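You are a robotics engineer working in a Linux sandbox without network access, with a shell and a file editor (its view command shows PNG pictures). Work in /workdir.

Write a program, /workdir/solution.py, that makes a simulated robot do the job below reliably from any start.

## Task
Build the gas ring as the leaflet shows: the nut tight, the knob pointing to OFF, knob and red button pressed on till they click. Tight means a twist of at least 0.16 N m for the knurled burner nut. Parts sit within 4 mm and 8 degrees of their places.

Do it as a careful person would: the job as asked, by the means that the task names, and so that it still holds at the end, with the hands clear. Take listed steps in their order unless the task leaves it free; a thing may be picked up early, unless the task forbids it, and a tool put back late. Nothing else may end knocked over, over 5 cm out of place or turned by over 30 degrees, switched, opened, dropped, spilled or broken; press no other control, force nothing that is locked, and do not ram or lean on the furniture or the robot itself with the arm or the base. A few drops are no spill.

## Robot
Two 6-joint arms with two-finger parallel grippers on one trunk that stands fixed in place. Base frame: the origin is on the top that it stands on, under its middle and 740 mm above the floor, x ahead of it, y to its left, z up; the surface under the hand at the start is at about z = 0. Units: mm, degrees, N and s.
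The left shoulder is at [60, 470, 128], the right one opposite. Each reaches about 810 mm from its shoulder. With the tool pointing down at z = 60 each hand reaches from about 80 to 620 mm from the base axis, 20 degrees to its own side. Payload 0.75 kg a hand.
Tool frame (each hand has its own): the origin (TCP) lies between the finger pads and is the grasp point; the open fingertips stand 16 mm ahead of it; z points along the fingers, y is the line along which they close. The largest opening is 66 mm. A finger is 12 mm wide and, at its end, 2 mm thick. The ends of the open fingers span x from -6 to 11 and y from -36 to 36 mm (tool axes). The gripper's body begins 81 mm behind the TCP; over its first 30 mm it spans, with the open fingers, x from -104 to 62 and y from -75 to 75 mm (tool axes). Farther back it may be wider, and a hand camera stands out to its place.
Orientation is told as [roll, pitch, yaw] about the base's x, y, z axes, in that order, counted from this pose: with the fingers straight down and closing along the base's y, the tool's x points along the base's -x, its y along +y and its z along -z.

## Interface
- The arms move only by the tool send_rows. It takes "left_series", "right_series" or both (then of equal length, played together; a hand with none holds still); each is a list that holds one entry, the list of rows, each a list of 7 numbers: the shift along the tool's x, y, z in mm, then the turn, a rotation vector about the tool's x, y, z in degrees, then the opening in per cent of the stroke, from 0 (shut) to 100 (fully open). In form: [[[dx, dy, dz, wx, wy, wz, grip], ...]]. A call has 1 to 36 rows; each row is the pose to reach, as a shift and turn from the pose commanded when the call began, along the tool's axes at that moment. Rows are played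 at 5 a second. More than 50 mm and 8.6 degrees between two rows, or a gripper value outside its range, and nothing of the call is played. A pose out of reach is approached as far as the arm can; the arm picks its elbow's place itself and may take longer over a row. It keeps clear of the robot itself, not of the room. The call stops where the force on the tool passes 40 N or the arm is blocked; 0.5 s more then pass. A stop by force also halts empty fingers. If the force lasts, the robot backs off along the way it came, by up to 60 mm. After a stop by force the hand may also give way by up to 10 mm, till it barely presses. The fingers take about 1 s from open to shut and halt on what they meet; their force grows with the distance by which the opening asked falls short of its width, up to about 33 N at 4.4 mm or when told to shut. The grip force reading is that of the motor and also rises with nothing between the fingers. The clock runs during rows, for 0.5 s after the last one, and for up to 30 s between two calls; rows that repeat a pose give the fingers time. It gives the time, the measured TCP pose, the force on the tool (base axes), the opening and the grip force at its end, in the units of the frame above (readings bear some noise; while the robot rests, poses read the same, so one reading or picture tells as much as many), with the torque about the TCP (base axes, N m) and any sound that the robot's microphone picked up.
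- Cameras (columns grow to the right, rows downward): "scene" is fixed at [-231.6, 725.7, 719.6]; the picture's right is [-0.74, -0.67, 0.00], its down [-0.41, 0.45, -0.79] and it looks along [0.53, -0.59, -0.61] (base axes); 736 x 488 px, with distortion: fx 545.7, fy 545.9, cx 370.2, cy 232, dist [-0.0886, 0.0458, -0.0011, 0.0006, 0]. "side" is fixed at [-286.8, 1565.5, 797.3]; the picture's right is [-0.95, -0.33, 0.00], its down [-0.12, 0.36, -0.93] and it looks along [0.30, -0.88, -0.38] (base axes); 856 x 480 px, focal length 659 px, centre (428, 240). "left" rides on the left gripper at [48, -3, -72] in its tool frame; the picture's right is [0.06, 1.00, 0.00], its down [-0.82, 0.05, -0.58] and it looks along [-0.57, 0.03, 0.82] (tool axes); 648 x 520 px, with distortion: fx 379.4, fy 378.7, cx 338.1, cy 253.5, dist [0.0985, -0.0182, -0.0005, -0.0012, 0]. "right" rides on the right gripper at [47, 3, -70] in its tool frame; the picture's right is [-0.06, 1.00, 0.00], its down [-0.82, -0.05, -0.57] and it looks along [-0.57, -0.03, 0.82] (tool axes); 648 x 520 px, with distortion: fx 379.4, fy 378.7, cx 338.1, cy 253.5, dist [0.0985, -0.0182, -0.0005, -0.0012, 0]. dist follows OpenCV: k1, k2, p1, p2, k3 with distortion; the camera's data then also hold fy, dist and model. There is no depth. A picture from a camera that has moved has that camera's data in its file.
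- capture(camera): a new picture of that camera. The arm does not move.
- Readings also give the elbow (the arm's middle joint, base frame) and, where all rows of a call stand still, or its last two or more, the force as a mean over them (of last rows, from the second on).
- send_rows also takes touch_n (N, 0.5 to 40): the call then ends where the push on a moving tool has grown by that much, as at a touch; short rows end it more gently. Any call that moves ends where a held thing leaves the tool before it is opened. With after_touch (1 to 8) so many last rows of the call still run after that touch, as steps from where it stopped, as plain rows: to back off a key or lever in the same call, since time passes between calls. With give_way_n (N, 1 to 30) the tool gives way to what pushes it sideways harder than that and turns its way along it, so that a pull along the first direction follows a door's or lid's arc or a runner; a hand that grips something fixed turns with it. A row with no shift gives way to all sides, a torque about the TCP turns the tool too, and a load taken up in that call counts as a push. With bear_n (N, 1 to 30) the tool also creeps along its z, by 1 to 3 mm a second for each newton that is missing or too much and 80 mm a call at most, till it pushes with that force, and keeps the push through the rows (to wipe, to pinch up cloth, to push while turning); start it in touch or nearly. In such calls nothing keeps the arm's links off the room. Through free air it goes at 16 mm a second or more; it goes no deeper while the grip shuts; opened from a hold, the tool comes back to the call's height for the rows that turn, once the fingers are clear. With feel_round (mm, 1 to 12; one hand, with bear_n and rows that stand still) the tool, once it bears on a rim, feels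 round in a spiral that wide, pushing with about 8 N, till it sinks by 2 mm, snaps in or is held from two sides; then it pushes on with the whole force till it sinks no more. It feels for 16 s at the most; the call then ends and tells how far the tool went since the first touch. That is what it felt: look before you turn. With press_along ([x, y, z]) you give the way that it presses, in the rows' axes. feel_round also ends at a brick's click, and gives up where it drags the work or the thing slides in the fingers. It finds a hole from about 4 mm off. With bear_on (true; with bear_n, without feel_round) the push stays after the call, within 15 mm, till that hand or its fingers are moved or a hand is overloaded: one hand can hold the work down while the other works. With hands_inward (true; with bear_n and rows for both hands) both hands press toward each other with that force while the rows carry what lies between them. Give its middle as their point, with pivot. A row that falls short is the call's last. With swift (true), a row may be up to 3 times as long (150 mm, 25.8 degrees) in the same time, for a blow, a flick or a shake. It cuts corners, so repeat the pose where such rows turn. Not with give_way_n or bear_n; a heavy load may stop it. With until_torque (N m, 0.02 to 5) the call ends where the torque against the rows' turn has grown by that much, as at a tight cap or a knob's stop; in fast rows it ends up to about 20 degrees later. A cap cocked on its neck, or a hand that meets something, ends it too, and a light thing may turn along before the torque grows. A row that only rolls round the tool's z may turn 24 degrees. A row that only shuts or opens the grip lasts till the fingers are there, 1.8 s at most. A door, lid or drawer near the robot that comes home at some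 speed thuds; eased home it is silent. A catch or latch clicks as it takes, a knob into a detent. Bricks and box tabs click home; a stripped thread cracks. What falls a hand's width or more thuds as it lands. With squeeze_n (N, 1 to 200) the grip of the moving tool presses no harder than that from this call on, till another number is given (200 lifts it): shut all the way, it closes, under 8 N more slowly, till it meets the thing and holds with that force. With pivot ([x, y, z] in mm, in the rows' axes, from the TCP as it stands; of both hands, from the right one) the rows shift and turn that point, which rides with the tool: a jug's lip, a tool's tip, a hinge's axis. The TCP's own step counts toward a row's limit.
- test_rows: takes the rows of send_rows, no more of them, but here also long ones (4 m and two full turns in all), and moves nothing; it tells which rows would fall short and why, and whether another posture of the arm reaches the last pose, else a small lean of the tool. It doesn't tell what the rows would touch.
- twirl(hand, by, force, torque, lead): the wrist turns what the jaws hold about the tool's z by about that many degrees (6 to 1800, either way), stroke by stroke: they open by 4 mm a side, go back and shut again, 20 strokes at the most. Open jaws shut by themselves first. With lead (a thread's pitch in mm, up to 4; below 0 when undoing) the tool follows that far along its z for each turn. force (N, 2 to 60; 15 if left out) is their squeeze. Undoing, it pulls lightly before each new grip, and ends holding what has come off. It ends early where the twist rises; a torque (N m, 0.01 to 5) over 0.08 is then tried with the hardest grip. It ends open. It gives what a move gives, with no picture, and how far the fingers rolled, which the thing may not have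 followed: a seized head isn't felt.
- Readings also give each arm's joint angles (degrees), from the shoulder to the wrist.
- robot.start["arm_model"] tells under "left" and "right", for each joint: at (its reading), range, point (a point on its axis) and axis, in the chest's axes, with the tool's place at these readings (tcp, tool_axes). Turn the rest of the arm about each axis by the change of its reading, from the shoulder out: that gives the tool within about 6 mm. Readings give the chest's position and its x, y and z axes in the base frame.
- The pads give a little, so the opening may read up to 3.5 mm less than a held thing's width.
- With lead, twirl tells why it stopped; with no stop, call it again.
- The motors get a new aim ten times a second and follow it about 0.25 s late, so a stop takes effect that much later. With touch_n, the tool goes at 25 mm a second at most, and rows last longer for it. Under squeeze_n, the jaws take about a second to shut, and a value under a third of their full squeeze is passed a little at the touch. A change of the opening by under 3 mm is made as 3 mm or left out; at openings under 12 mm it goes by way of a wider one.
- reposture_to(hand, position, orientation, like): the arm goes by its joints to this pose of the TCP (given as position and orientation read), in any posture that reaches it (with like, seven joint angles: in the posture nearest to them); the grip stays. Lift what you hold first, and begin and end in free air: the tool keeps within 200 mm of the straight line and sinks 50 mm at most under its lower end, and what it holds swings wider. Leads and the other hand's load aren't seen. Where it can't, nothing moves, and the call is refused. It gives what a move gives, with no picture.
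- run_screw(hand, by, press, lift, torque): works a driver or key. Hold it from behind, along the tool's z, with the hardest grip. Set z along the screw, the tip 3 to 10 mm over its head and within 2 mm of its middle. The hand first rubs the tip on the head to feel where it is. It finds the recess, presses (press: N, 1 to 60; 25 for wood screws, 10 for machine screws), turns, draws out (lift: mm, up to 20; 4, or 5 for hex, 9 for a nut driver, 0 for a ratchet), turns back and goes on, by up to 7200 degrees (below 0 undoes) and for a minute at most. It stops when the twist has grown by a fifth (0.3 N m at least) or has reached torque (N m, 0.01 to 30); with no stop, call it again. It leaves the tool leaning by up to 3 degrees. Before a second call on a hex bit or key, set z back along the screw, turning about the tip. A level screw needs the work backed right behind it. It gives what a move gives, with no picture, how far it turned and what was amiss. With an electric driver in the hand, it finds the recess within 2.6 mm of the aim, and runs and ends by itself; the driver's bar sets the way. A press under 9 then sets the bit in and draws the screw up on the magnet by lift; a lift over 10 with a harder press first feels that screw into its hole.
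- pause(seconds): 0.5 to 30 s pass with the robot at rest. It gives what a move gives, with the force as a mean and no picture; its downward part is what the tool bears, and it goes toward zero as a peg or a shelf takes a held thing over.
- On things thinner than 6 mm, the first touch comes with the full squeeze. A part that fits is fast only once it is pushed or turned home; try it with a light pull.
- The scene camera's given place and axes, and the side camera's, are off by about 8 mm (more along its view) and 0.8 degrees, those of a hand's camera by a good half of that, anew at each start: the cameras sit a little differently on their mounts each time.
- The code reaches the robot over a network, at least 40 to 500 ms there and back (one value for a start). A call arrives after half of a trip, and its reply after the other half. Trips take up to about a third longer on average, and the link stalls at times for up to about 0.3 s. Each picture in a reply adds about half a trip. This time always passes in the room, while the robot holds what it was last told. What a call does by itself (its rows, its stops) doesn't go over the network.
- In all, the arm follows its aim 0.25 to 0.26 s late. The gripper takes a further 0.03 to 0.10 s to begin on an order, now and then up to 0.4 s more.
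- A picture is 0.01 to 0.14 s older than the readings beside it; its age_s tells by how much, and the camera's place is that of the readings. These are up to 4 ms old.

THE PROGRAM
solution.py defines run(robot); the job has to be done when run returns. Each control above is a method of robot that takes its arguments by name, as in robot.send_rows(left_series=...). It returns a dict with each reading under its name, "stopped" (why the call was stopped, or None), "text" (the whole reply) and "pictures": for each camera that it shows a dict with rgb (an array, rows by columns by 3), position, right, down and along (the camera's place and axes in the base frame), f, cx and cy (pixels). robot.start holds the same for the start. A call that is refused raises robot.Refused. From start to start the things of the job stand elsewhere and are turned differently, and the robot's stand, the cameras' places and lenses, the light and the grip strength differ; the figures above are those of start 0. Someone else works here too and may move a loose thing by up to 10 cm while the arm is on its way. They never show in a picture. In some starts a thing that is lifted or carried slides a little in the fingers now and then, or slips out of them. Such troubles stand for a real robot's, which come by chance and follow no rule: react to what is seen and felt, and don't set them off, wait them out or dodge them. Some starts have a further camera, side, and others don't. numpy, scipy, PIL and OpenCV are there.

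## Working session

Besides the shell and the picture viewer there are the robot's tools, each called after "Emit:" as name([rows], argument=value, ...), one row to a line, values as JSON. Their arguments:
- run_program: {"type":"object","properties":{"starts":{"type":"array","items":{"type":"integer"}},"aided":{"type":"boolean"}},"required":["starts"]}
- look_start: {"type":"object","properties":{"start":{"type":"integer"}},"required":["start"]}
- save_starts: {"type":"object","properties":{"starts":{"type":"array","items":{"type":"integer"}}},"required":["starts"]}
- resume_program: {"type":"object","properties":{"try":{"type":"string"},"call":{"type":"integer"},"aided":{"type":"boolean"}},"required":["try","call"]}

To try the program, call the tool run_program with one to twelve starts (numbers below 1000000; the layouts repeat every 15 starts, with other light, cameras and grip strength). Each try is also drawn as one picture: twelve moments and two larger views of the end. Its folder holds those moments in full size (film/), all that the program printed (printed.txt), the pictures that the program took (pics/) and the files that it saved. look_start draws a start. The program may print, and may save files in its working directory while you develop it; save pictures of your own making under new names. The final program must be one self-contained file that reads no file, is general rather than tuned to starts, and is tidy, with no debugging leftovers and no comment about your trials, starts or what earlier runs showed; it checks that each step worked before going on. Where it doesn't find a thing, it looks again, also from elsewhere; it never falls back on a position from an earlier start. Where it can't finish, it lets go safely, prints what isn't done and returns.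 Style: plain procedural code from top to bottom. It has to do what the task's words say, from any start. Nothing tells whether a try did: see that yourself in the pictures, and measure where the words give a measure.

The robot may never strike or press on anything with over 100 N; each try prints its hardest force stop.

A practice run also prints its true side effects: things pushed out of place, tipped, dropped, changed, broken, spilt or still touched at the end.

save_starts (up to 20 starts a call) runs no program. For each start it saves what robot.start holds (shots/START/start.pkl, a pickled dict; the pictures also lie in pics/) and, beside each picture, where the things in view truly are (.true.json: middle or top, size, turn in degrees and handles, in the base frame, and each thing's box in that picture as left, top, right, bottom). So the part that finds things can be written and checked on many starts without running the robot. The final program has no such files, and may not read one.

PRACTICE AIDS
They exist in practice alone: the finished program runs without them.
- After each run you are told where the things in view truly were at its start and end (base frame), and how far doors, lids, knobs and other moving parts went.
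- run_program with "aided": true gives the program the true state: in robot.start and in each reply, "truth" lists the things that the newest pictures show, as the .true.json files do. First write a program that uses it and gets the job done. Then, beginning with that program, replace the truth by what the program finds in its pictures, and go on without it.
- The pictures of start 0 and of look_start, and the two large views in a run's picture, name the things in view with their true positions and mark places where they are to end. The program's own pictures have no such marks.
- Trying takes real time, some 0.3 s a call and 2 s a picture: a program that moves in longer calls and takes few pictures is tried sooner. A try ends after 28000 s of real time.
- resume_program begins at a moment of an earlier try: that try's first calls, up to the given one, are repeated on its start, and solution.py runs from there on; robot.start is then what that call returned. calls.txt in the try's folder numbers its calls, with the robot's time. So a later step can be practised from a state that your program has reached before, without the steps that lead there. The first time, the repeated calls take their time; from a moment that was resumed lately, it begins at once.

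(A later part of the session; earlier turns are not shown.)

```bash
cd /workdir; cat src/1_geometry.py src/2_shapes.py src/3_arms.py
```

```text
"""Builds the gas ring as its leaflet shows.

The hand cameras are first calibrated against the stand, the mat and the fingers. Each part is then
found by its colour, measured by fitting its shape to the pictures, picked up, measured again in the
fingers and put in its place. Lengths are in mm, angles in degrees, poses are 4 x 4 matrices.
"""
import itertools
from types import SimpleNamespace

import cv2
import numpy as np
from numpy.linalg import inv, norm
from scipy.optimize import least_squares
from scipy.spatial import cKDTree
from scipy.spatial.transform import Rotation

HANDS = ("left", "right")
job = SimpleNamespace()  # the robot and all that is known about it and the table; filled by begin()


# ---------------------------------------------------------------- geometry

def pose(shift=(0, 0, 0), turn=(0, 0, 0)):
    """Pose from a shift and a rotation vector."""
    T = np.eye(4)
    T[:3, :3] = cv2.Rodrigues(np.radians(np.array(turn, float)))[0]
    T[:3, 3] = shift
    return T


def yaw(angle, shift=(0, 0, 0)):
    return pose(shift, (0, 0, angle))


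def pitch(angle, shift=(0, 0, 0)):
    return pose(shift, (0, angle, 0))


def rise(height):
    return pose((0, 0, height))


def apply(T, points):
    return np.asarray(points, float) @ T[:3, :3].T + T[:3, 3]


def turn_of(T):
    return Rotation.from_matrix(T[:3, :3]).as_rotvec(degrees=True)


def nudge(T, step, about=(0, 0, 0)):
    """T shifted by step[:3] and turned by step[3:] about its own point `about`, along the outer axes."""
    centre = apply(T, about)
    return pose(centre + step[:3], step[3:]) @ pose(-centre) @ T


def step_between(A, B):
    """The step that nudges A into B."""
    return np.r_[B[:3, 3] - A[:3, 3], turn_of(B @ inv(A))]


def angle_between(a, b):
    return np.degrees(np.arctan2(norm(np.cross(a, b)), np.dot(a, b)))


def bearing(v):
    return np.degrees(np.arctan2(v[1], v[0]))


def heading(angle):
    return np.array([np.cos(np.radians(angle)), np.sin(np.radians(angle)), 0])


def project(lens, points):
    """Pixels of points given in the camera's axes."""
    depth = np.maximum(points[..., 2], 1.0)
    x, y = points[..., 0] / depth, points[..., 1] / depth
    k1, k2, p1, p2 = lens.dist[:4]
    r = np.minimum(x * x + y * y, 2.5)
    gain = 1 + k1 * r + k2 * r * r
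    return np.stack([lens.fx * (x * gain + 2 * p1 * x * y + p2 * (r + 2 * x * x)) + lens.cx,
                     lens.fy * (y * gain + p1 * (r + 2 * y * y) + 2 * p2 * x * y) + lens.cy], -1)


def on_plane(lens, camera, pixels, height):
    """Where the rays through these pixels meet a level plane; rays that miss it end far away."""
    matrix = np.array([[lens.fx, 0, lens.cx], [0, lens.fy, lens.cy], [0, 0, 1]])
    flat = cv2.undistortPoints(np.array(pixels, float).reshape(-1, 1, 2), matrix, lens.dist).reshape(-1, 2)
    rays = np.c_[flat, np.ones(len(flat))] @ camera[:3, :3].T
    return camera[:3, 3] + rays * ((height - camera[2, 3]) / np.minimum(rays[:, 2], -1e-3))[:, None]
# ---------------------------------------------------------------- shapes

def circle(radius, corners):
    angles = np.arange(corners) * 2 * np.pi / corners
    return max(radius, 1e-3) * np.c_[np.cos(angles), np.sin(angles)]


def rectangle(x0, x1, y0, y1):
    return np.array([[x0, y0], [x1, y0], [x1, y1], [x0, y1]], float)


def rounded(*corners):
    """An outline from (x, y, cut, pieces): each corner is cut back along both sides and joined by an arc in pieces."""
    points = []
    for before, (x, y, cut, pieces), after in zip(corners[-1:] + corners, corners, corners[1:] + corners[:1]):
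        a, b = (np.subtract(end[:2], (x, y)) / norm(np.subtract(end[:2], (x, y))) for end in (before, after))
        points += [(x, y) + cut * (a * (1 - np.sin(t)) + b * (1 - np.cos(t))) for t in np.linspace(0, np.pi / 2, pieces + 1)]
    return np.array(points)


def loft(colour, loops, T=np.eye(4)):
    """A solid through (outline, height) loops: outer walls run upward, inner walls downward."""
    vertices = np.concatenate([np.c_[loop, np.full(len(loop), z)] for loop, z in loops])
    n = len(loops[0][0])
    i, j = np.arange(n), (np.arange(n) + 1) % n
    faces = np.concatenate([np.c_[i, j, j + n, i + n] + k * n for k in range(len(loops) - 1)])
    return colour, apply(T, vertices), faces


def lathe(colour, profile, corners=32, T=np.eye(4)):
    return loft(colour, [(circle(r, corners), z) for r, z in profile], T)


def shrunk(outline, hub=None):
    """The outline drawn together to a point, which closes a loft."""
    hub = outline.mean(0) if hub is None else hub
    return hub + (outline - hub) * 1e-4


def prism(colour, outline, z0, z1, T=np.eye(4), top=None, hub=None):
    top = outline if top is None else top
    return loft(colour, [(shrunk(outline, hub), z0), (outline, z0), (top, z1), (shrunk(top, hub), z1)], T)


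def block(colour, x0, x1, y0, y1, z0, z1, T=np.eye(4)):
    return prism(colour, rectangle(x0, x1, y0, y1), z0, z1, T)


def spot(colour, outline, T):
    """A flat mark that faces along the z of T."""
    return loft(colour, [(outline, 0), (shrunk(outline), 0)], T)


def surface_points(quads, spacing=4.0):
    points = []
    for a, b, c, d in quads:
        s = np.linspace(0, 1, int(max(norm(b - a), norm(c - d)) / spacing) + 2)[:, None, None]
        t = np.linspace(0, 1, int(max(norm(d - a), norm(c - b)) / spacing) + 2)[None, :, None]
        points.append(((a + (b - a) * s) * (1 - t) + (d + (c - d) * s) * t).reshape(-1, 3))
    points = np.concatenate(points)
    return points[np.unique(np.round(points / spacing), axis=0, return_index=True)[1]]


def shape(*solids):
    """Joins solids into a mesh with its edges and a cloud of points on its surface."""
    starts = np.cumsum([0] + [len(solid[1]) for solid in solids])
    vertices = np.concatenate([solid[1] for solid in solids])
    faces = np.concatenate([solid[2] + start for solid, start in zip(solids, starts)])
    colours = np.array([solid[0] for solid in solids for _ in solid[2]])
    quads = vertices[faces]
    normals = np.cross(quads[:, 2] - quads[:, 0], quads[:, 3] - quads[:, 1])
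    normals /= norm(normals, axis=1, keepdims=True) + 1e-12
    owner = {(a, b): k for k, face in enumerate(faces) for a, b in zip(face, np.roll(face, -1))}
    edges = np.array([(a, b, k, owner.get((b, a), k)) for (a, b), k in owner.items()
                      if norm(vertices[a] - vertices[b]) > 0.05 and (a < b or (b, a) not in owner)])
    flatness = np.where(edges[:, 2] == edges[:, 3], 0, (normals[edges[:, 2]] * normals[edges[:, 3]]).sum(1))
    bent = flatness < 0.99999
    return SimpleNamespace(vertices=vertices, faces=faces, colours=colours, normals=normals, edges=edges[bent],
                           sharp=flatness[bent] < 0.82, cloud=surface_points(quads),
                           painted=np.concatenate([[np.ptp(v[:, 2]) < 1e-6] * len(f) for _, v, f in solids]),
                           centre=(vertices.min(0) + vertices.max(0)) / 2)


SOCKET_ANGLES = (45, 135, 225, 315)
KNOB_SPINDLE, BUTTON_SPINDLE = (-142.0, 0.0), (-142.0, -53.6)
SUPPORT_HOLDERS = [(113.5, -180 - 58 * k, 0) for k in range(4)]
HEAD_CUPS = list(itertools.product((-111.3, -47.2), (-360, -295), [0]))
MAT_TOP = 8.0


def stand_solids():
    """The stand about the foot of its ring's axis, with the valve box toward -x."""
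    solids = [lathe("blue", [(98.2, 56.3), (108, 56.3), (108, 72.1), (98.2, 72.1), (98.2, 56.3)], 72),
              lathe("blue", [(22.1, 8), (22.1, 30.2), (20, 30.2), (20, 36), (0, 36)], 24),
              lathe("blue", [(10.1, 15), (10.1, 120)], 16, pitch(-90, (0, 0, 19.8))),
              block("brass", -8.5, 8.5, -8.5, 8.5, 36, 53.1),
              lathe("other", [(2.9, 53.1), (2.9, 70), (0, 70)], 12),
              block("other", -162.5, -114.7, -76.6, 36.8, 0, 33.2),
              lathe("brass", [(5.3, 36.8), (5.3, 69.9), (0, 69.9)], 12, pose((-138.1, 0, 18), (-90, 0, 0)))]
    wall, hole = rectangle(107.9, 138.4, -9.7, 9.7), rectangle(112.8, 133.8, -4.95, 4.95)
    for angle in SOCKET_ANGLES:
        solids += [loft("blue", [(wall, 58.6), (wall, 80), (hole, 80), (hole, 58.6)], yaw(angle)),
                   block("blue", 104.7, 137.5, -9.6, 9.6, 0, 56.3, yaw(angle)),
                   block("blue", 15, 105.7, -6.6, 6.6, 9.2, 18.5, yaw(angle))]
    for x, y in (KNOB_SPINDLE, BUTTON_SPINDLE):
        solids += [lathe("brass", [(8.1, 33.2), (8.1, 37.1), (0, 37.1)], 6, pose((x, y, 0))),
                   lathe("brass", [(2.8, 37.1), (2.8, 46.2), (0, 46.2)], 12, pose((x, y, 0)))]
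    return solids


def cross_solids():
    tip = [38.3 * heading(0) + 13 * heading(a) for a in np.linspace(-90, 90, 11)]
    fillet = [(21, 21, 0) + 8 * heading(a) for a in np.linspace(-90, -180, 5)]
    outline = np.concatenate([apply(yaw(a), tip + fillet) for a in range(0, 360, 90)])[:, :2]
    square = 9.5 * outline / np.abs(outline).max(1, keepdims=True)
    body = loft("rust", [(outline, 0), (outline, 20), (square, 20), (square, 0), (outline, 0)])
    return [body] + [spot("black", circle(8.5, 24), yaw(a) @ pose((38, 0, 20.05))) for a in range(0, 360, 90)]


def finger_solids(width, base=False):
    """The fingers at an opening, in the tool's axes, with or without their bulky bases."""
    solids = []
    for side in (1, -1):
        def section(x0, x1, y0, y1):
            return rectangle(x0, x1, *sorted((side * (width / 2 + y0), side * (width / 2 + y1))))
        solids.append(prism("black", section(-19.4, 18.1, 5, 25.8), -34, 16, top=section(-1.35, 8.6, 0, 2)))
        if base:
            solids.append(prism("black", section(-21, 36, 8, 42), -42, -35))
    return solids


BORE = spot("black", circle(3, 12), pitch(180, (0, 0, -0.05)))
STAND = shape(*stand_solids())
MAT = shape(block("mat", -150, 150, -400, 400, -MAT_TOP, 0))
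MAT_FITTINGS = shape(*[block("mat", -15.5, 15.5, -9.5, 9.5, 0, 20, pose(place)) for place in SUPPORT_HOLDERS],
                     *[lathe("mat", [(14, 0), (14, 11), (8.5, 11), (8.5, 0)], 16, pose(place)) for place in HEAD_CUPS])
RING = shape(lathe("steel", [(56, 0), (90, 0), (96, 24), (104, 24), (104, 26), (94, 26), (88, 3), (59, 3), (59, 20),
                             (56, 20), (56, 0)], 72))
CROSS = shape(*cross_solids())
NUT = shape(lathe("brass", [(3.2, 2.5), (14.3, 2.5), (14.0, 16), (3.2, 16), (3.2, 2.5)]),
            lathe("brass", [(3.2, 2.5), (3.2, 0), (8, 0), (8, 2.5)], 16))
HEAD = shape(lathe("grey", [(7.6, 14.2), (15.3, 14.2), (15.35, 27.2), (14.5, 29.6), (12.6, 31.8), (9.3, 33.7), (0, 34)]),
             lathe("black", [(0, 0), (7.6, 0), (7.6, 14.2)], 24))
SUPPORT = shape(prism("black", rounded((9.9, 0, 1.8, 1), (9.9, 44, 6, 4), (-76.4, 44, 2.3, 3), (-76.4, 36.1, 2.3, 3),
                                       (-9.9, 27.1, 4.5, 3), (-9.9, 0, 1.8, 1)), -4.4, 4.4, pose(turn=(90, 0, 0)), hub=(0, 35)))
KNOB = shape(lathe("white", [(0, 0), (15.4, 0), (14.8, 13.3), (0, 13.3)]),
             block("white", -15, 15, -5.5, 5.5, 13.3, 26.1),
             spot("red", rectangle(0.4, 13.4, -1.5, 1.5), pose((0, 0, 26.4))), BORE)
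BUTTON = shape(lathe("red", [(0, 0), (9.3, 0), (8.9, 18.6), (0, 18.6)]), BORE)
# ---------------------------------------------------------------- arms

SHOULDER = {"left": np.array([60.0, 470, 128]), "right": np.array([60.0, -470, 128])}
UPPER_ARM, FOREARM, WRIST_TO_TCP = (60.0, 0, 300), 300.0, 199.7
JOINT_LOW, JOINT_HIGH = np.array([-165, -98, 26, -150, 10, -168]), np.array([165, 66, 172, 150, 121, 168])
PLAY = np.array([0.14, 0.95, 0.35, 0.14, 0.2, 0.17])  # about how far each joint trails its command
MOST_SAG = np.array([0.8, 3.0, 2.5, 1.5, 2.0, 1.5])  # and how far its weight may pull it off
FINGERS_DOWN = pitch(180)
STROKE = 66.0


class Unfinished(Exception):
    """The job cannot go on."""


class Setback(Exception):
    """A step has gone wrong, and can be tried again."""


def side_of(hand):
    return 1 if hand == "left" else -1


def other(hand):
    return "right" if hand == "left" else "left"


def forward(hand, q):
    elbow = yaw(q[0], SHOULDER[hand]) @ pitch(q[1]) @ pitch(q[2], UPPER_ARM)
    return elbow @ yaw(q[3], (0, 0, FOREARM)) @ pitch(q[4]) @ yaw(q[5]) @ rise(WRIST_TO_TCP)


def joints_for(hand, T):
    """Joint angles for one tool pose or a stack of them; beyond its reach the elbow is stretched."""
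    wrist = T[..., :3, 3] - T[..., :3, 2] * WRIST_TO_TCP - SHOULDER[hand]
    upper, crook = norm(UPPER_ARM), np.arctan2(UPPER_ARM[0], UPPER_ARM[2])
    waist = np.arctan2(wrist[..., 1], wrist[..., 0])
    bend = np.arccos(np.clip(((wrist ** 2).sum(-1) - upper ** 2 - FOREARM ** 2) / (2 * upper * FOREARM), -1, 1))
    lean = (np.arctan2(norm(wrist[..., :2], axis=-1), wrist[..., 2])
            - np.arctan2(FOREARM * np.sin(bend), upper + FOREARM * np.cos(bend)))
    forearm = Rotation.from_euler("ZY", np.stack([waist, lean + bend], -1)).as_matrix()
    M = forearm.swapaxes(-1, -2) @ T[..., :3, :3]
    return np.degrees(np.stack([waist, lean - crook, bend + crook, np.arctan2(M[..., 1, 2], M[..., 0, 2]),
                                np.arccos(np.clip(M[..., 2, 2], -1, 1)), np.arctan2(M[..., 2, 1], -M[..., 2, 0])], -1))


def joint_room(hand, T):
    """Degrees left to the nearest joint limit at true tool poses; below zero they are out of reach."""
    q = joints_for(hand, T) - job.arms[hand].offsets
    return np.minimum(q - JOINT_LOW, JOINT_HIGH - q).min(-1)


def loading(q):
    """How friction grows in the joints as the arm reaches out."""
    reach = 305 * np.sin(np.radians(q[1] + 11)) + FOREARM * np.sin(np.radians(q[1] + q[2]))
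    return np.array([1, 0.2 + 0.0024 * reach, 1, 1, 1, 1])


def tool(hand):
    """Where the tool truly is."""
    arm = job.arms[hand]
    return forward(hand, arm.joints + arm.offsets)


def take_readings(reply):
    for hand, arm in job.arms.items():
        arm.read = pose(reply[hand + "_position"])
        arm.read[:3, :3] = Rotation.from_euler("xyz", reply[hand + "_orientation"], degrees=True).as_matrix()
        arm.read = arm.read @ FINGERS_DOWN
        arm.joints = joints_for(hand, arm.read)
        arm.posture, arm.width = list(reply[hand + "_joint angles"]), reply[hand + "_grip_width"]
        arm.force = np.array(reply[hand + "_wrist_force"])
        if arm.load:
            arm.load.pose = tool(hand) @ arm.seating
    job.clicks += "click" in reply["text"].lower()
    return reply


def rows_for(hand, commands):
    arm = job.arms[hand]
    origin, turn, rows = inv(forward(hand, arm.command)), np.zeros(3), []
    for step in [origin @ forward(hand, q) for q in commands]:
        short = turn_of(step)
        turn = min(short, short * (1 - 360 / max(norm(short), 1e-6)), key=lambda way: norm(way - turn))
        rows.append([*map(float, step[:3, 3]), *map(float, turn), 100 * arm.opening / STROKE])
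    return rows


def in_short_steps(hand, commands):
    """The commands, with more put between those that lie too far apart for one row."""
    steps = []
    for before, after in zip([job.arms[hand].command, *commands], commands):
        change = step_between(forward(hand, before), forward(hand, after))
        only_rolls = np.allclose(before[:5], after[:5])
        count = int(max(norm(change[:3]) / 45, norm(change[3:]) / (22 if only_rolls else 8))) + 1
        steps += list(np.linspace(before, after, count + 1)[1:])
    return steps


def send(hand, commands, opening=None, **options):
    """Plays commanded joint angles as rows. Returns the reply, with `done` if all of them were played."""
    arm, commands = job.arms[hand], in_short_steps(hand, commands)
    arm.opening = arm.opening if opening is None else float(np.clip(opening, 0, STROKE))
    for first in range(0, len(commands), 18):
        chunk = commands[first:first + 18]
        reply = take_readings(job.robot.send_rows(**{hand + "_series": [rows_for(hand, chunk)]}, **options))
        reply["done"] = not reply["stopped"] and "out of reach" not in reply["text"]
        arm.command = chunk[-1]
        if not reply["done"] or "bear_n" in options:
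            arm.command, arm.adrift = arm.joints, True
        if arm.load and arm.width < 0.4 * arm.grasp.width:
            part, arm.load = arm.load, None
            part.held = False
            raise Setback(f"the {part.kind.name} has slipped out of the fingers")
        if not reply["done"]:
            break
    return reply


def renew_command(hand):
    """After a stop the commanded pose is only roughly known; this sets it anew, which needs free air."""
    arm = job.arms[hand]
    T = forward(hand, arm.joints + arm.sag)
    orientation = Rotation.from_matrix((T @ FINGERS_DOWN)[:3, :3]).as_euler("xyz", degrees=True)
    try:
        reply = job.robot.reposture_to(hand=hand, position=T[:3, 3].tolist(), orientation=orientation.tolist(), like=arm.posture)
    except job.robot.Refused:
        return
    arm.command, arm.adrift = joints_for(hand, T), bool(reply["stopped"])
    note('renewed', hand, joints_for(hand, T) - arm.joints, reply['clock'])
    take_readings(reply)


def follow(hand, path, opening=None, free=True, **options):
    """Moves through true joint angles. Friction makes each joint trail its command and weight pulls it off, so it is
    commanded ahead by both; a move through free air brings them up to date."""
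    arm = job.arms[hand]
    start, lag, ways = arm.joints, arm.command - arm.joints, np.zeros(6)
    path, commands = np.array(path) - arm.offsets, []
    turned_up = lag > arm.sag
    for before, q in zip([start, *path], path):
        turning = np.abs(q - before) > 0.03
        ways = np.where(turning, np.sign(q - before), ways)
        lag = np.where(turning, arm.sag + ways * arm.play * loading(q), lag)
        commands.append(q + lag)
    reply = send(hand, commands + commands[-1:] * 2, opening, **options)
    if free and reply["done"]:
        miss = np.clip(path[-1] - arm.joints, -2, 2) * np.abs(ways)
        usual = np.clip(miss, -PLAY - 0.3, PLAY + 0.3)
        reversed_nearby = ((ways > 0) != turned_up) & (np.abs(path - start).max() < 8)
        play = np.clip(arm.play + 0.2 * ways * usual * reversed_nearby, 0.6 * PLAY, 1.4 * PLAY)
        sag = arm.sag + miss - 0.35 * usual + ways * (arm.play - play) * loading(path[-1])
        arm.sag, arm.play = np.clip(sag, -MOST_SAG, MOST_SAG), play
    return reply


def line(hand, start, end, pace):
    """Joint angles along a straight line, at most `pace` mm apart."""
    step = step_between(start, end)
    count = int(max(norm(step[:3]) / pace, norm(step[3:]) / 6)) + 1
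    return [joints_for(hand, nudge(start, step * (k + 1) / count)) for k in range(count)]


def move(hand, T, pace=20, opening=None, **options):
    return follow(hand, line(hand, tool(hand), T, pace), opening, **options)


def settle(hand, T, within=0.5):
    """Moves to T and corrects until the tool is over it; a small error in height is left alone."""
    for attempt in range(7):
        miss = step_between(T, tool(hand))
        if norm(miss[:2]) < within * (1 + attempt / 4) and abs(miss[2]) < 1.5 and norm(miss[3:]) < 0.7:
            return True
        held_up = attempt > 2 and norm(miss[:3]) > 7
        if held_up or not move(hand, rise(miss[2] - 0.3 if abs(miss[2]) < 1.2 else 0) @ T, 6)["done"]:
            return False
    return norm(step_between(T, tool(hand))[:3]) < 3


def grip(hand, opening, **options):
    """Opens or shuts the fingers and returns the width that they reach."""
    send(hand, [job.arms[hand].command] * 3, opening, **options)
    return job.arms[hand].width


def roll(hand, angle, pace=20, **options):
    """Turns the last joint alone to an angle. Returns whether it got there."""
    command = job.arms[hand].command
    count = int(abs(angle - command[5]) / pace) + 1
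    return send(hand, list(np.linspace(command, np.r_[command[:5], angle], count + 1)[1:]), **options)["done"]


def bear_down(hand, force, rows=2, **options):
    """Presses straight down with a force."""
    return send(hand, [job.arms[hand].command] * rows, bear_n=force, press_along=(-tool(hand)[2, :3]).tolist(), **options)


def swing(hand, start, end, height):
    """Tool poses along a move by the joints that rises to at least `height` between its ends."""
    q0, q1 = joints_for(hand, start), joints_for(hand, end)
    count = 2
    while True:
        even = np.linspace(0, 1, count + 1)
        shares = (even + even ** 2 * (3 - 2 * even)) / 2
        poses = np.array([forward(hand, q0 + (q1 - q0) * share) for share in shares])
        ramps = np.minimum(start[2, 3] + 700 * shares, end[2, 3] + 700 * (1 - shares))
        poses[:, 2, 3] = np.maximum(poses[:, 2, 3], np.minimum(ramps, height))
        steps = np.array([step_between(A, B) for A, B in zip(poses, poses[1:])])
        excess = max(norm(steps[:, :3], axis=1).max() / 32, norm(steps[:, 3:], axis=1).max() / 6.5)
        if excess <= 1:
            return poses[1:]
        count = int(count * excess) + 1
```

```bash
cd /workdir; cat src/8_planning.py src/9_handling.py src/a_run.py
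```

```text
# ---------------------------------------------------------------- choosing how to move a part

BACK_OFF = 65  # how far the hand stays back from a grasp to look at the part
ATTITUDES = np.array([yaw(a) @ pitch(b) @ yaw(c) for a in range(0, 360, 20) for b in range(10, 180, 20)
                      for c in range(0, 360, 20)])


def tilt_of(T):
    """How far a tool pose, or a stack of them, leans from pointing down."""
    return np.degrees(np.arccos(np.clip(-T[..., 2, 2], -1, 1)))


def turns_of(kind, T):
    """The poses in which a part looks as it does in T."""
    return np.array([T @ yaw(angle) for angle in range(0, 360, kind.symmetry or 10)])


def nearest_turn(kind, T, like):
    """T turned about its own axis, as far as the part's symmetry allows, to lie like the other pose."""
    angle = bearing((inv(T) @ like)[:3, 0])
    return T @ yaw(kind.symmetry * round(angle / kind.symmetry) if kind.symmetry else angle)


def base_of(kind):
    """The mesh and the pose of what a part of this kind sits on."""
    if kind is BURNER_HEAD:
        return CROSS, next(part.pose for part in job.parts if part.kind is BURNER_CROSS)
    return STAND, job.stand


def strain(hand, tools):
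    """What it costs the arm to work at each of these tool poses; infinite where it cannot."""
    room = np.min([joint_room(hand, T) for T in (tools, tools @ rise(-BACK_OFF), rise(55) @ tools)], axis=0)
    stretch = np.maximum(60 - joints_for(hand, tools)[..., 2], 0)
    return np.where(room > 0, (tilt_of(tools) / 25) ** 2 + (np.maximum(25 - room, 0) / 12) ** 2 + (stretch / 7) ** 2, np.inf)


def crowding(T, opening, cloud, room=clearance):
    """What it costs that the hand has little room on its way in to T; infinite where it has none."""
    gap = 5
    for back in (0, 25, BACK_OFF):
        gap = min(gap, room(T @ rise(-back), opening, cloud) - back / 8)
        if gap < -0.5:
            return np.inf
    return ((5 - gap) / 3) ** 2


def holds(hand, part, T, choice, steepest=60):
    """The ways, cheapest first, in which a hand can hold a part that lies as T with one of the grasps in `choice`."""
    poses, cloud, found = turns_of(part.kind, T), obstacles(part), []
    distance = norm(cloud - apply(T, part.kind.mesh.centre), axis=1)
    near = distance < part.kind.radii[1] + 70
    cloud = np.r_[cloud[near], cloud[~near & (distance < 400)][::7]]
    for grasp in choice:
        tools = poses @ grasp.pose
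        costs = strain(hand, tools) + grasp.cost
        found += [SimpleNamespace(hand=hand, grasp=grasp, pose=poses[k],
                                  cost=costs[k] + crowding(tools[k], grasp.opening, cloud))
                  for k in np.nonzero(np.isfinite(costs) & (tilt_of(tools) < steepest))[0]]
    return sorted((hold for hold in found if np.isfinite(hold.cost)), key=lambda hold: hold.cost)


def one_per_grasp(found):
    """The cheapest of these holds for each grasp, cheapest first."""
    return sorted({id(hold.grasp): hold for hold in found[::-1]}.values(), key=lambda hold: hold.cost)


def clear_of_body(hold, refused):
    """Whether the hand can get to a hold and lift the part without meeting the robot's own body. `refused` gathers
    the tool poses at which it cannot, so that the like are not asked about again."""
    hand, T = hold.hand, hold.pose @ hold.grasp.pose
    if min(norm(T[:2, 3] - axis[:2]) for axis in (*SHOULDER.values(), np.zeros(2))) > 220:
        return True
    if any(hand == known and norm(step_between(T, P)) < 14 for known, P in refused):
        return False
    if accepted(hand, [*swing(hand, tool(hand), T @ rise(-BACK_OFF), 220), T, rise(55) @ T]):
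        return True
    refused.append((hand, T))
    return False


def second_grasp(kind, first, leaves):
    """The cheapest grasp among the holds in `leaves` that a hand can take while the other has the first grasp, with
    its cost; the grasp is None if there is none."""
    giver, best = hand_cloud(first.pose, first.width), (np.inf, None)
    for leave in one_per_grasp(leaves)[:10]:
        taker = hand_cloud(np.eye(4), leave.grasp.width)
        for T in turns_of(kind, np.eye(4))[::1 if kind.symmetry else 3] @ leave.grasp.pose:
            cost = leave.cost + 3 * crowding(T, leave.grasp.opening + 3, giver, gap_to) if leave.cost < best[0] else np.inf
            if cost < best[0]:
                cost += 3 * crowding(first.pose, first.opening, apply(T, taker), gap_to)
            if cost < best[0]:
                best = (cost, SimpleNamespace(**{**vars(leave.grasp), "pose": T}))
    return best


def meeting_pose(giver, first, second):
    """A pose in free air at which one hand can offer a part with the first grasp and the other take it, or None."""
    cloud, best = obstacles()[::3], (np.inf, None)
    for height, y, x in itertools.product((140, 180, 220, 260), (230, 120, 0, -120, -230), (240, 330)):
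        poses = pose((x, y * side_of(giver), height)) @ ATTITUDES
        costs = strain(giver, poses @ first.pose) + strain(other(giver), poses @ second.pose) + (height - y / 4) / 40
        for k in np.argsort(costs)[:8]:
            if costs[k] < best[0] and all(clearance(poses[k] @ grasp.pose @ rise(-back), STROKE, cloud) > 25
                                          for grasp in (first, second) for back in (0, BACK_OFF)):
                best = (costs[k], poses[k])
    return best[1]


def first_hold(part, goal):
    """How to pick a part up so that it can be put at the goal, by the same hand or else by the other one."""
    kind, refused = part.kind, []
    takes = {hand: holds(hand, part, part.pose, kind.grasps) for hand in HANDS}
    leaves = {hand: holds(hand, part, goal, kind.grasps, kind.steepest) for hand in HANDS}
    rest = {(leave.hand, id(leave.grasp)): leave.cost for hand in HANDS for leave in one_per_grasp(leaves[hand])}
    direct = [(take.cost + rest[hand, id(take.grasp)], take) for hand in HANDS for take in takes[hand]
              if (hand, id(take.grasp)) in rest]
    for cost, take in sorted(direct, key=lambda option: option[0]):
        if cost < 20 and clear_of_body(take, refused):
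            note('plan direct', take.hand, cost, tilt_of(take.pose @ take.grasp.pose))
            return take
    for hand in HANDS:
        rest.update({(hand, id(take.grasp)): second_grasp(kind, take.grasp, leaves[other(hand)])[0]
                     for take in one_per_grasp(takes[hand])[:30]})
    passing = [(take.cost + rest.get((hand, id(take.grasp)), np.inf), take) for hand in HANDS for take in takes[hand]]
    for cost, take in sorted(passing + direct, key=lambda option: option[0]):
        if np.isfinite(cost) and clear_of_body(take, refused):
            note('plan passing', take.hand, cost, tilt_of(take.pose @ take.grasp.pose))
            return take
    raise Setback(f"there is no way to take the {kind.name} as it lies")
# ---------------------------------------------------------------- taking and placing

HOVER = 30  # how high over the mouth of its seat a part arrives
SLIDING = [3, 0.6, 3, 1, 6, 1.5]  # how far a part may shift and turn in the fingers, in the tool's axes


def watch(hand, target, avoid):
    """Takes a hand to where its camera sees the target from the side of the other hand's fingers, clear of that hand
    and of the tool pose to avoid. Returns whether it got there."""
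    closing = tool(other(hand))[:3, 1]
    cloud = np.r_[obstacles()[::3], arm_cloud(other(hand)), hand_cloud(avoid, STROKE)]
    options = []
    for distance, turn, slant in itertools.product((210, 250, 290), range(-90, 91, 15), (45, 55, 65)):
        T = viewpoint(hand, target, distance, turn, slant)
        aside = np.degrees(np.arccos(abs((T @ SIGHT_LINE)[:3, 2] @ closing)))
        room = joint_room(hand, T)
        if room > 3 and clearance(T, STROKE, cloud) > 25:
            options.append(((aside / 35) ** 2 + distance / 100 + (turn / 70) ** 2 + (max(20 - room, 0) / 12) ** 2, T))
    return any(go(hand, T) for _, T in sorted(options, key=lambda option: option[0])[:4])


def sight(part, hands, spread, seat=None):
    """Fits a part, and what it is to sit on, to new pictures; the first hand is the one that handles it and the spread
    is along its tool's axes. Updates the part's pose. Returns how well it fits, with the pose of its seat."""
    kind, shots, T = part.kind, [look(hand) for hand in hands], tool(hands[0])
    local = inv(T) @ part.pose
    pivot = apply(inv(local), (3, 0, 10)) if part.held else kind.mesh.centre
    base_mesh, base = base_of(kind)

    def to_camera(shot, x):
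        return inv(camera_of(shot) if shot is shots[0] else nudge(camera_of(shot), x[6:12]))

    def part_at(x):
        return T @ nudge(local, x[:6], pivot)

    def base_at(x):
        return nudge(base, x[12:], seat[:3, 3])

    terms = [(shot, kind.mesh, lambda x, shot=shot: to_camera(shot, x) @ part_at(x), screens_for(shot, part)) for shot in shots]
    if seat is not None:
        terms += [(shot, base_mesh, lambda x, shot=shot: to_camera(shot, x) @ base_at(x),
                   [screen for screen in screens_for(shot, None) if screen[0] is not base_mesh]) for shot in shots]
    x, agreement = fit(terms, [*spread, 1, 1, 1, 0.3, 0.3, 0.3, 2, 2, 1, 0.2, 0.2, 1.5], (16, 12, 8, 6, 4, 3, 3))
    for (shot, mesh, place, screens), each in zip(terms, agreement): note(None, shot=shot, mesh=mesh, M=place(x), screens=screens, tag=f'{kind.name} {each}', base=mesh is base_mesh)
    part.pose = part_at(x)
    if part.held:
        job.arms[hands[0]].seating = inv(T) @ part.pose
    seen = SimpleNamespace(agreement=pooled(agreement[:len(shots)]))
    if seat is not None:
        seen.goal = nearest_turn(kind, base_at(x) @ seat, part.pose)
        seen.base_agreement = pooled(agreement[len(shots):])
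        seen.miss = step_between(seen.goal, part.pose)
        if seen.base_agreement > 0.5:
            follow_base(kind, base_at(x))
    note('sight', [s.n for s in shots], x[:6], x[6:9], x[12:] if seat is not None else '', agreement[:, 0], agreement[:, 1].astype(int), 'miss', getattr(seen, 'miss', ''))
    tell(part)
    return seen


def pooled(agreement):
    return agreement[:, 0] @ agreement[:, 1] / (agreement[:, 1].sum() + 5)


def follow_base(kind, seen):
    """Takes note of where the base of this kind of part was seen; what sits on it has moved along."""
    base = base_of(kind)[1]
    change = yaw(bearing(seen[:3, 0]), np.r_[seen[:2, 3], base[2, 3]]) @ inv(yaw(bearing(base[:3, 0]), base[:3, 3]))
    for part in job.parts:
        if part.seat is not None and (kind is not BURNER_HEAD or part.kind in (BURNER_CROSS, BURNER_HEAD)):
            part.pose = change @ part.pose
    if kind is not BURNER_HEAD:
        job.stand = change @ job.stand


def close_on(part, hand, grasp, expected, spread):
    """From its place back from the grasp, the hand looks at the part, goes in and shuts on it."""
    arm, kind = job.arms[hand], part.kind
    for back in (22, 0):
        shot = look(hand)
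        found = fit_part(kind, [shot], expected, spread, (16, 12, 8, 5, 4, 3), but=part)
        note('before grip', step_between(expected, found.pose), found.agreement, found.fill, shot=shot, mesh=kind.mesh, M=inv(camera_of(shot)) @ found.pose)
        if found.agreement < 0.35 or found.fill < 0:
            move(hand, expected @ grasp.pose @ rise(-BACK_OFF), 10)
            raise Setback(f"the {kind.name} is not where it was")
        expected = found.pose
        T = expected @ grasp.pose
        move(hand, T @ rise(-back - 4), 6, grasp.opening, free=back > 0)
        arrived = settle(hand, T @ rise(-back), 1.5 if back else 1.0)
    width = grip(hand, 0, squeeze_n=200) if arrived else STROKE
    note('grip', width, step_between(T, tool(hand)))
    if abs(width - grasp.width + 0.4) > min(3.5, 0.5 * grasp.width):
        withdraw(hand, grasp.opening)
        raise Setback(f"the fingers have not closed on the {kind.name}")
    seating = inv(tool(hand)) @ expected
    return pose((0, -apply(seating @ grasp.pose, (3, 0, 10))[1], 0)) @ seating


def take_over(hand, part, grasp, seating):
    arm = job.arms[hand]
    arm.load, arm.grasp, arm.seating, part.held = part, grasp, seating, True


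def present_grasp(hand):
    """The grasp as it is now that the part has settled in the fingers."""
    arm = job.arms[hand]
    return SimpleNamespace(**{**vars(arm.grasp), "pose": inv(arm.seating)})


def withdraw(hand, opening):
    """Opens the fingers and backs away along them."""
    grip(hand, opening)
    T = tool(hand)
    move(hand, T @ rise(-25), 6, free=False)
    move(hand, T @ rise(-BACK_OFF), 15)
    grip(hand, STROKE)


def let_go(hand):
    arm = job.arms[hand]
    arm.load.held, arm.load = False, None
    withdraw(hand, arm.grasp.opening)


def pick(part, hold):
    """Takes the part and lifts it."""
    hand = hold.hand
    if not travel(hand, hold.pose @ hold.grasp.pose @ rise(-BACK_OFF)):
        raise Setback(f"the {hand} hand cannot get to the {part.kind.name}")
    take_over(hand, part, hold.grasp, close_on(part, hand, hold.grasp, hold.pose, [3, 3, 1.5, 1, 1, 2]))
    in_holder = part.kind is PAN_SUPPORT and part.pose[2, 2] > 0.95
    move(hand, pose(part.pose[:3, 2] * 25 if in_holder else (0, 0, 10)) @ tool(hand), 5, free=False)
    move(hand, rise(30 if in_holder else 40) @ tool(hand), 10)


def pass_over(giver, goal):
    """Passes the held part to the other hand, which takes it so that it can put it at the goal."""
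    part, taker = job.arms[giver].load, other(giver)
    kind, first = part.kind, present_grasp(giver)
    leaves = holds(taker, part, goal, kind.grasps, kind.steepest)
    second = second_grasp(kind, first, leaves)[1]
    T = meeting_pose(giver, first, second) if second else None
    if T is None or not travel(giver, T @ first.pose) or not go(taker, part.pose @ second.pose @ rise(-BACK_OFF - 40)):
        raise Setback(f"the {kind.name} cannot be passed to the {taker} hand")
    sight(part, (giver, taker), SLIDING)
    second = second_grasp(kind, present_grasp(giver), leaves)[1] or second
    if not go(taker, part.pose @ second.pose @ rise(-BACK_OFF)):
        raise Setback(f"the {taker} hand cannot get to the {kind.name}")
    seating = close_on(part, taker, second, part.pose, [2, 2, 1.5, 1, 1, 1])
    job.arms[giver].load = None
    take_over(taker, part, second, seating)
    withdraw(giver, first.opening)


def carry(hand, seat):
    """Brings the held part over its seat, in the other hand if need be. Returns the hand that holds it there."""
    part = job.arms[hand].load
    kind = part.kind
    goal = base_of(kind)[1] @ seat
    for _ in range(3):
        for leave in holds(hand, part, goal, [present_grasp(hand)], kind.steepest + 6)[:3]:
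            if travel(hand, rise(kind.entry + HOVER) @ leave.pose @ leave.grasp.pose):
                return hand
        pass_over(hand, goal)
        hand = other(hand)
    raise Setback(f"the {kind.name} cannot be brought to its place")


def insert(hand, seat):
    """Lowers the held part into its seat, watched by both cameras, until it is seen to be in. Returns the hands that
    watch it."""
    arm, part = job.arms[hand], job.arms[hand].load
    kind = part.kind
    mouth = (rise(kind.entry + 12) @ base_of(kind)[1] @ seat)[:3, 3]
    hands = (hand, other(hand)) if watch(other(hand), mouth, rise(-kind.entry - HOVER) @ tool(hand)) else (hand,)
    for attempt in range(5):
        for height, within in [(kind.entry + 10, 1.0), (kind.entry + 2.5, 0.4)]:
            seen = sight(part, hands, SLIDING, seat)
            if min(seen.agreement, seen.base_agreement) < 0.35:
                raise Setback(f"the {kind.name} or its place cannot be made out")
            goal = seen.goal @ inv(arm.seating)
            settle(hand, rise(height) @ goal, within)
        where(hand, goal, 'over')
        move(hand, rise(max(kind.entry - 7, kind.stop - 1)) @ goal, 3, free=False)
        where(hand, goal, 'mouth')
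        if step_between(goal, tool(hand))[2] > kind.entry - 2.5:
            bear_down(hand, 6, feel_round=3 + attempt)
            where(hand, goal, 'felt')
        height = step_between(goal, tool(hand))[2]
        if kind.stop + 1 < height < kind.entry - 2:
            move(hand, rise(kind.stop - 1 - height) @ tool(hand), 3, free=False)
            where(hand, goal, 'down')
        if kind.stop + 3 < step_between(goal, tool(hand))[2] < kind.entry - 2:
            bear_down(hand, 6, 8)
            where(hand, goal, 'borne')
        if sight(part, hands, SLIDING, seat).miss[2] < min(kind.stop + 4, kind.entry - 2):
            return hands
        move(hand, rise(kind.entry + 12 - step_between(goal, tool(hand))[2]) @ tool(hand), 5, free=False)
    raise Setback(f"the {kind.name} does not go in")


def press_home(hand):
    """Presses the held part on until it clicks."""
    clicks = job.clicks
    for force in (20, 30):
        bear_down(hand, force, 12)
        note('pressed', force, job.clicks - clicks, job.arms[hand].force)
        if job.clicks > clicks:
            return True
    return False


def tighten(nut):
    """Runs the nut down its stud stroke by stroke with a light grip, then twists it tight with a hard one."""
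    def grasp_at(hand, angle):
        T = yaw(0, nut.pose[:3, 3]) @ rise(21) @ FINGERS_DOWN
        return T @ yaw(angle + job.arms[hand].offsets[5] - joints_for(hand, T)[5])

    hand = max(HANDS, key=lambda hand: joint_room(hand, grasp_at(hand, 0)))
    if not travel(hand, grasp_at(hand, -150) @ rise(-BACK_OFF)):
        raise Setback("no hand can get to the nut")
    snug, tight = False, 0
    for stroke in range(18):
        begin = -40 if snug else -150
        roll(hand, begin)
        shot = look(hand)
        nut.pose = fit_part(BURNER_NUT, [shot], nut.pose, [1.5, 1.5, 2, 0.3, 0.3, 0.1], but=nut).pose
        note('nut', (inv(job.stand) @ nut.pose)[:3, 3], shot=shot, mesh=NUT, M=inv(camera_of(shot)) @ nut.pose)
        tell(nut)
        if stroke == 0:
            move(hand, grasp_at(hand, begin) @ rise(-4), 6, 42)
        settle(hand, grasp_at(hand, begin), 0.7)
        if abs(grip(hand, 0, squeeze_n=200 if snug else 12) - 28) > 3.5:
            break
        if snug:
            snug = not roll(hand, begin + 50, 3, until_torque=0.22)
            if snug:
                roll(hand, job.arms[hand].command[5] + 20, 3)
                tight += 1
        else:
            move(hand, rise(-1.5) @ tool(hand), free=False)
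            snug = not roll(hand, 150, until_torque=0.1)
        note('stroke', snug, tight, job.arms[hand].joints[5])
        grip(hand, 42, squeeze_n=200)
        if tight == 2:
            break
    withdraw(hand, 42)
    if tight < 2:
        raise Setback("the nut has not come tight")
    return hand


def set_aside(hand):
    """Puts the held part down on a free spot of the table."""
    arm, part = job.arms[hand], job.arms[hand].load
    mesh, tree = part.kind.mesh, cKDTree(obstacles()[:, :2])
    spots = GRID[::8, ::8][job.table[::8, ::8]]
    spots = spots[tree.query(spots)[0] > norm(mesh.vertices - mesh.centre, axis=1).max() + 25]
    spots = spots[np.argsort(norm(spots - (290, 260 * side_of(hand)), axis=1))]
    move(hand, rise(40) @ tool(hand), 6, free=False)
    for spot, angle in itertools.product(spots[:60], (0, 45, -45, 90, -90, 180)):
        T = set_down(mesh, yaw(angle) @ pose(turn=turn_of(part.pose)), spot) @ inv(arm.seating)
        if (np.isfinite(strain(hand, T) + crowding(T, arm.grasp.opening, obstacles())) and travel(hand, rise(40) @ T)):
            move(hand, T, 4, free=False)
            return let_go(hand)
    raise Unfinished(f"there is no room to put the {part.kind.name} down")
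# ---------------------------------------------------------------- the job

def begin(robot):
    vars(job).clear()
    job.robot, job.stand, job.mat = robot, None, None
    job.parts, job.scenery, job.clicks = [], [], 0
    job.arms = {hand: SimpleNamespace(offsets=np.zeros(6), sag=np.zeros(6), play=PLAY, adrift=False, opening=STROKE,
                                      mount=None, tones=[], load=None) for hand in HANDS}
    take_readings(robot.start)
    for hand, arm in job.arms.items():
        arm.command = arm.joints
        look(hand)


def close_views(centre, distance):
    """Two pictures of a point from different sides, by the nearer hand if it can take them."""
    shots = []
    for hand, turn in itertools.product(sorted(HANDS, key=lambda hand: norm(centre - SHOULDER[hand])), (35, -35)):
        if len(shots) < 2 and (shot := view(hand, centre, distance, turn, 30)):
            shots.append(shot)
    return shots


def inspect(part):
    """Measures a loose part from near by. Returns whether it is there."""
    centre = apply(part.pose, part.kind.mesh.centre)
    shots = close_views(centre, 200 + 1.2 * part.kind.radii[1])
    found = measure(part.kind, shots, centre, 30, part) if shots else None
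    if found:
        part.pose = found.pose
        for s in shots: note('inspect', part.kind.name, found.pose[:3, 3], 180 - tilt_of(found.pose), found.agreement, found.fill, shot=s, mesh=part.kind.mesh, M=inv(camera_of(s)) @ found.pose)
    return bool(found)


def next_part(kind):
    for part in job.parts:
        if part.kind is kind and part.seat is None and inspect(part):
            return part
    raise Unfinished(f"no loose {kind.name} was found")


def install(kind, seat):
    part = next_part(kind)
    hold = first_hold(part, base_of(kind)[1] @ seat)
    pick(part, hold)
    hand = carry(hold.hand, seat)
    hands = insert(hand, seat)
    if kind in (GAS_KNOB, RED_BUTTON) and not press_home(hand):
        raise Setback(f"the {kind.name} has not clicked")
    let_go(hand)
    seen = sight(part, hands, [3] * 6, seat)
    part.seat = seat
    if kind is BURNER_NUT:
        tighten(part)
```

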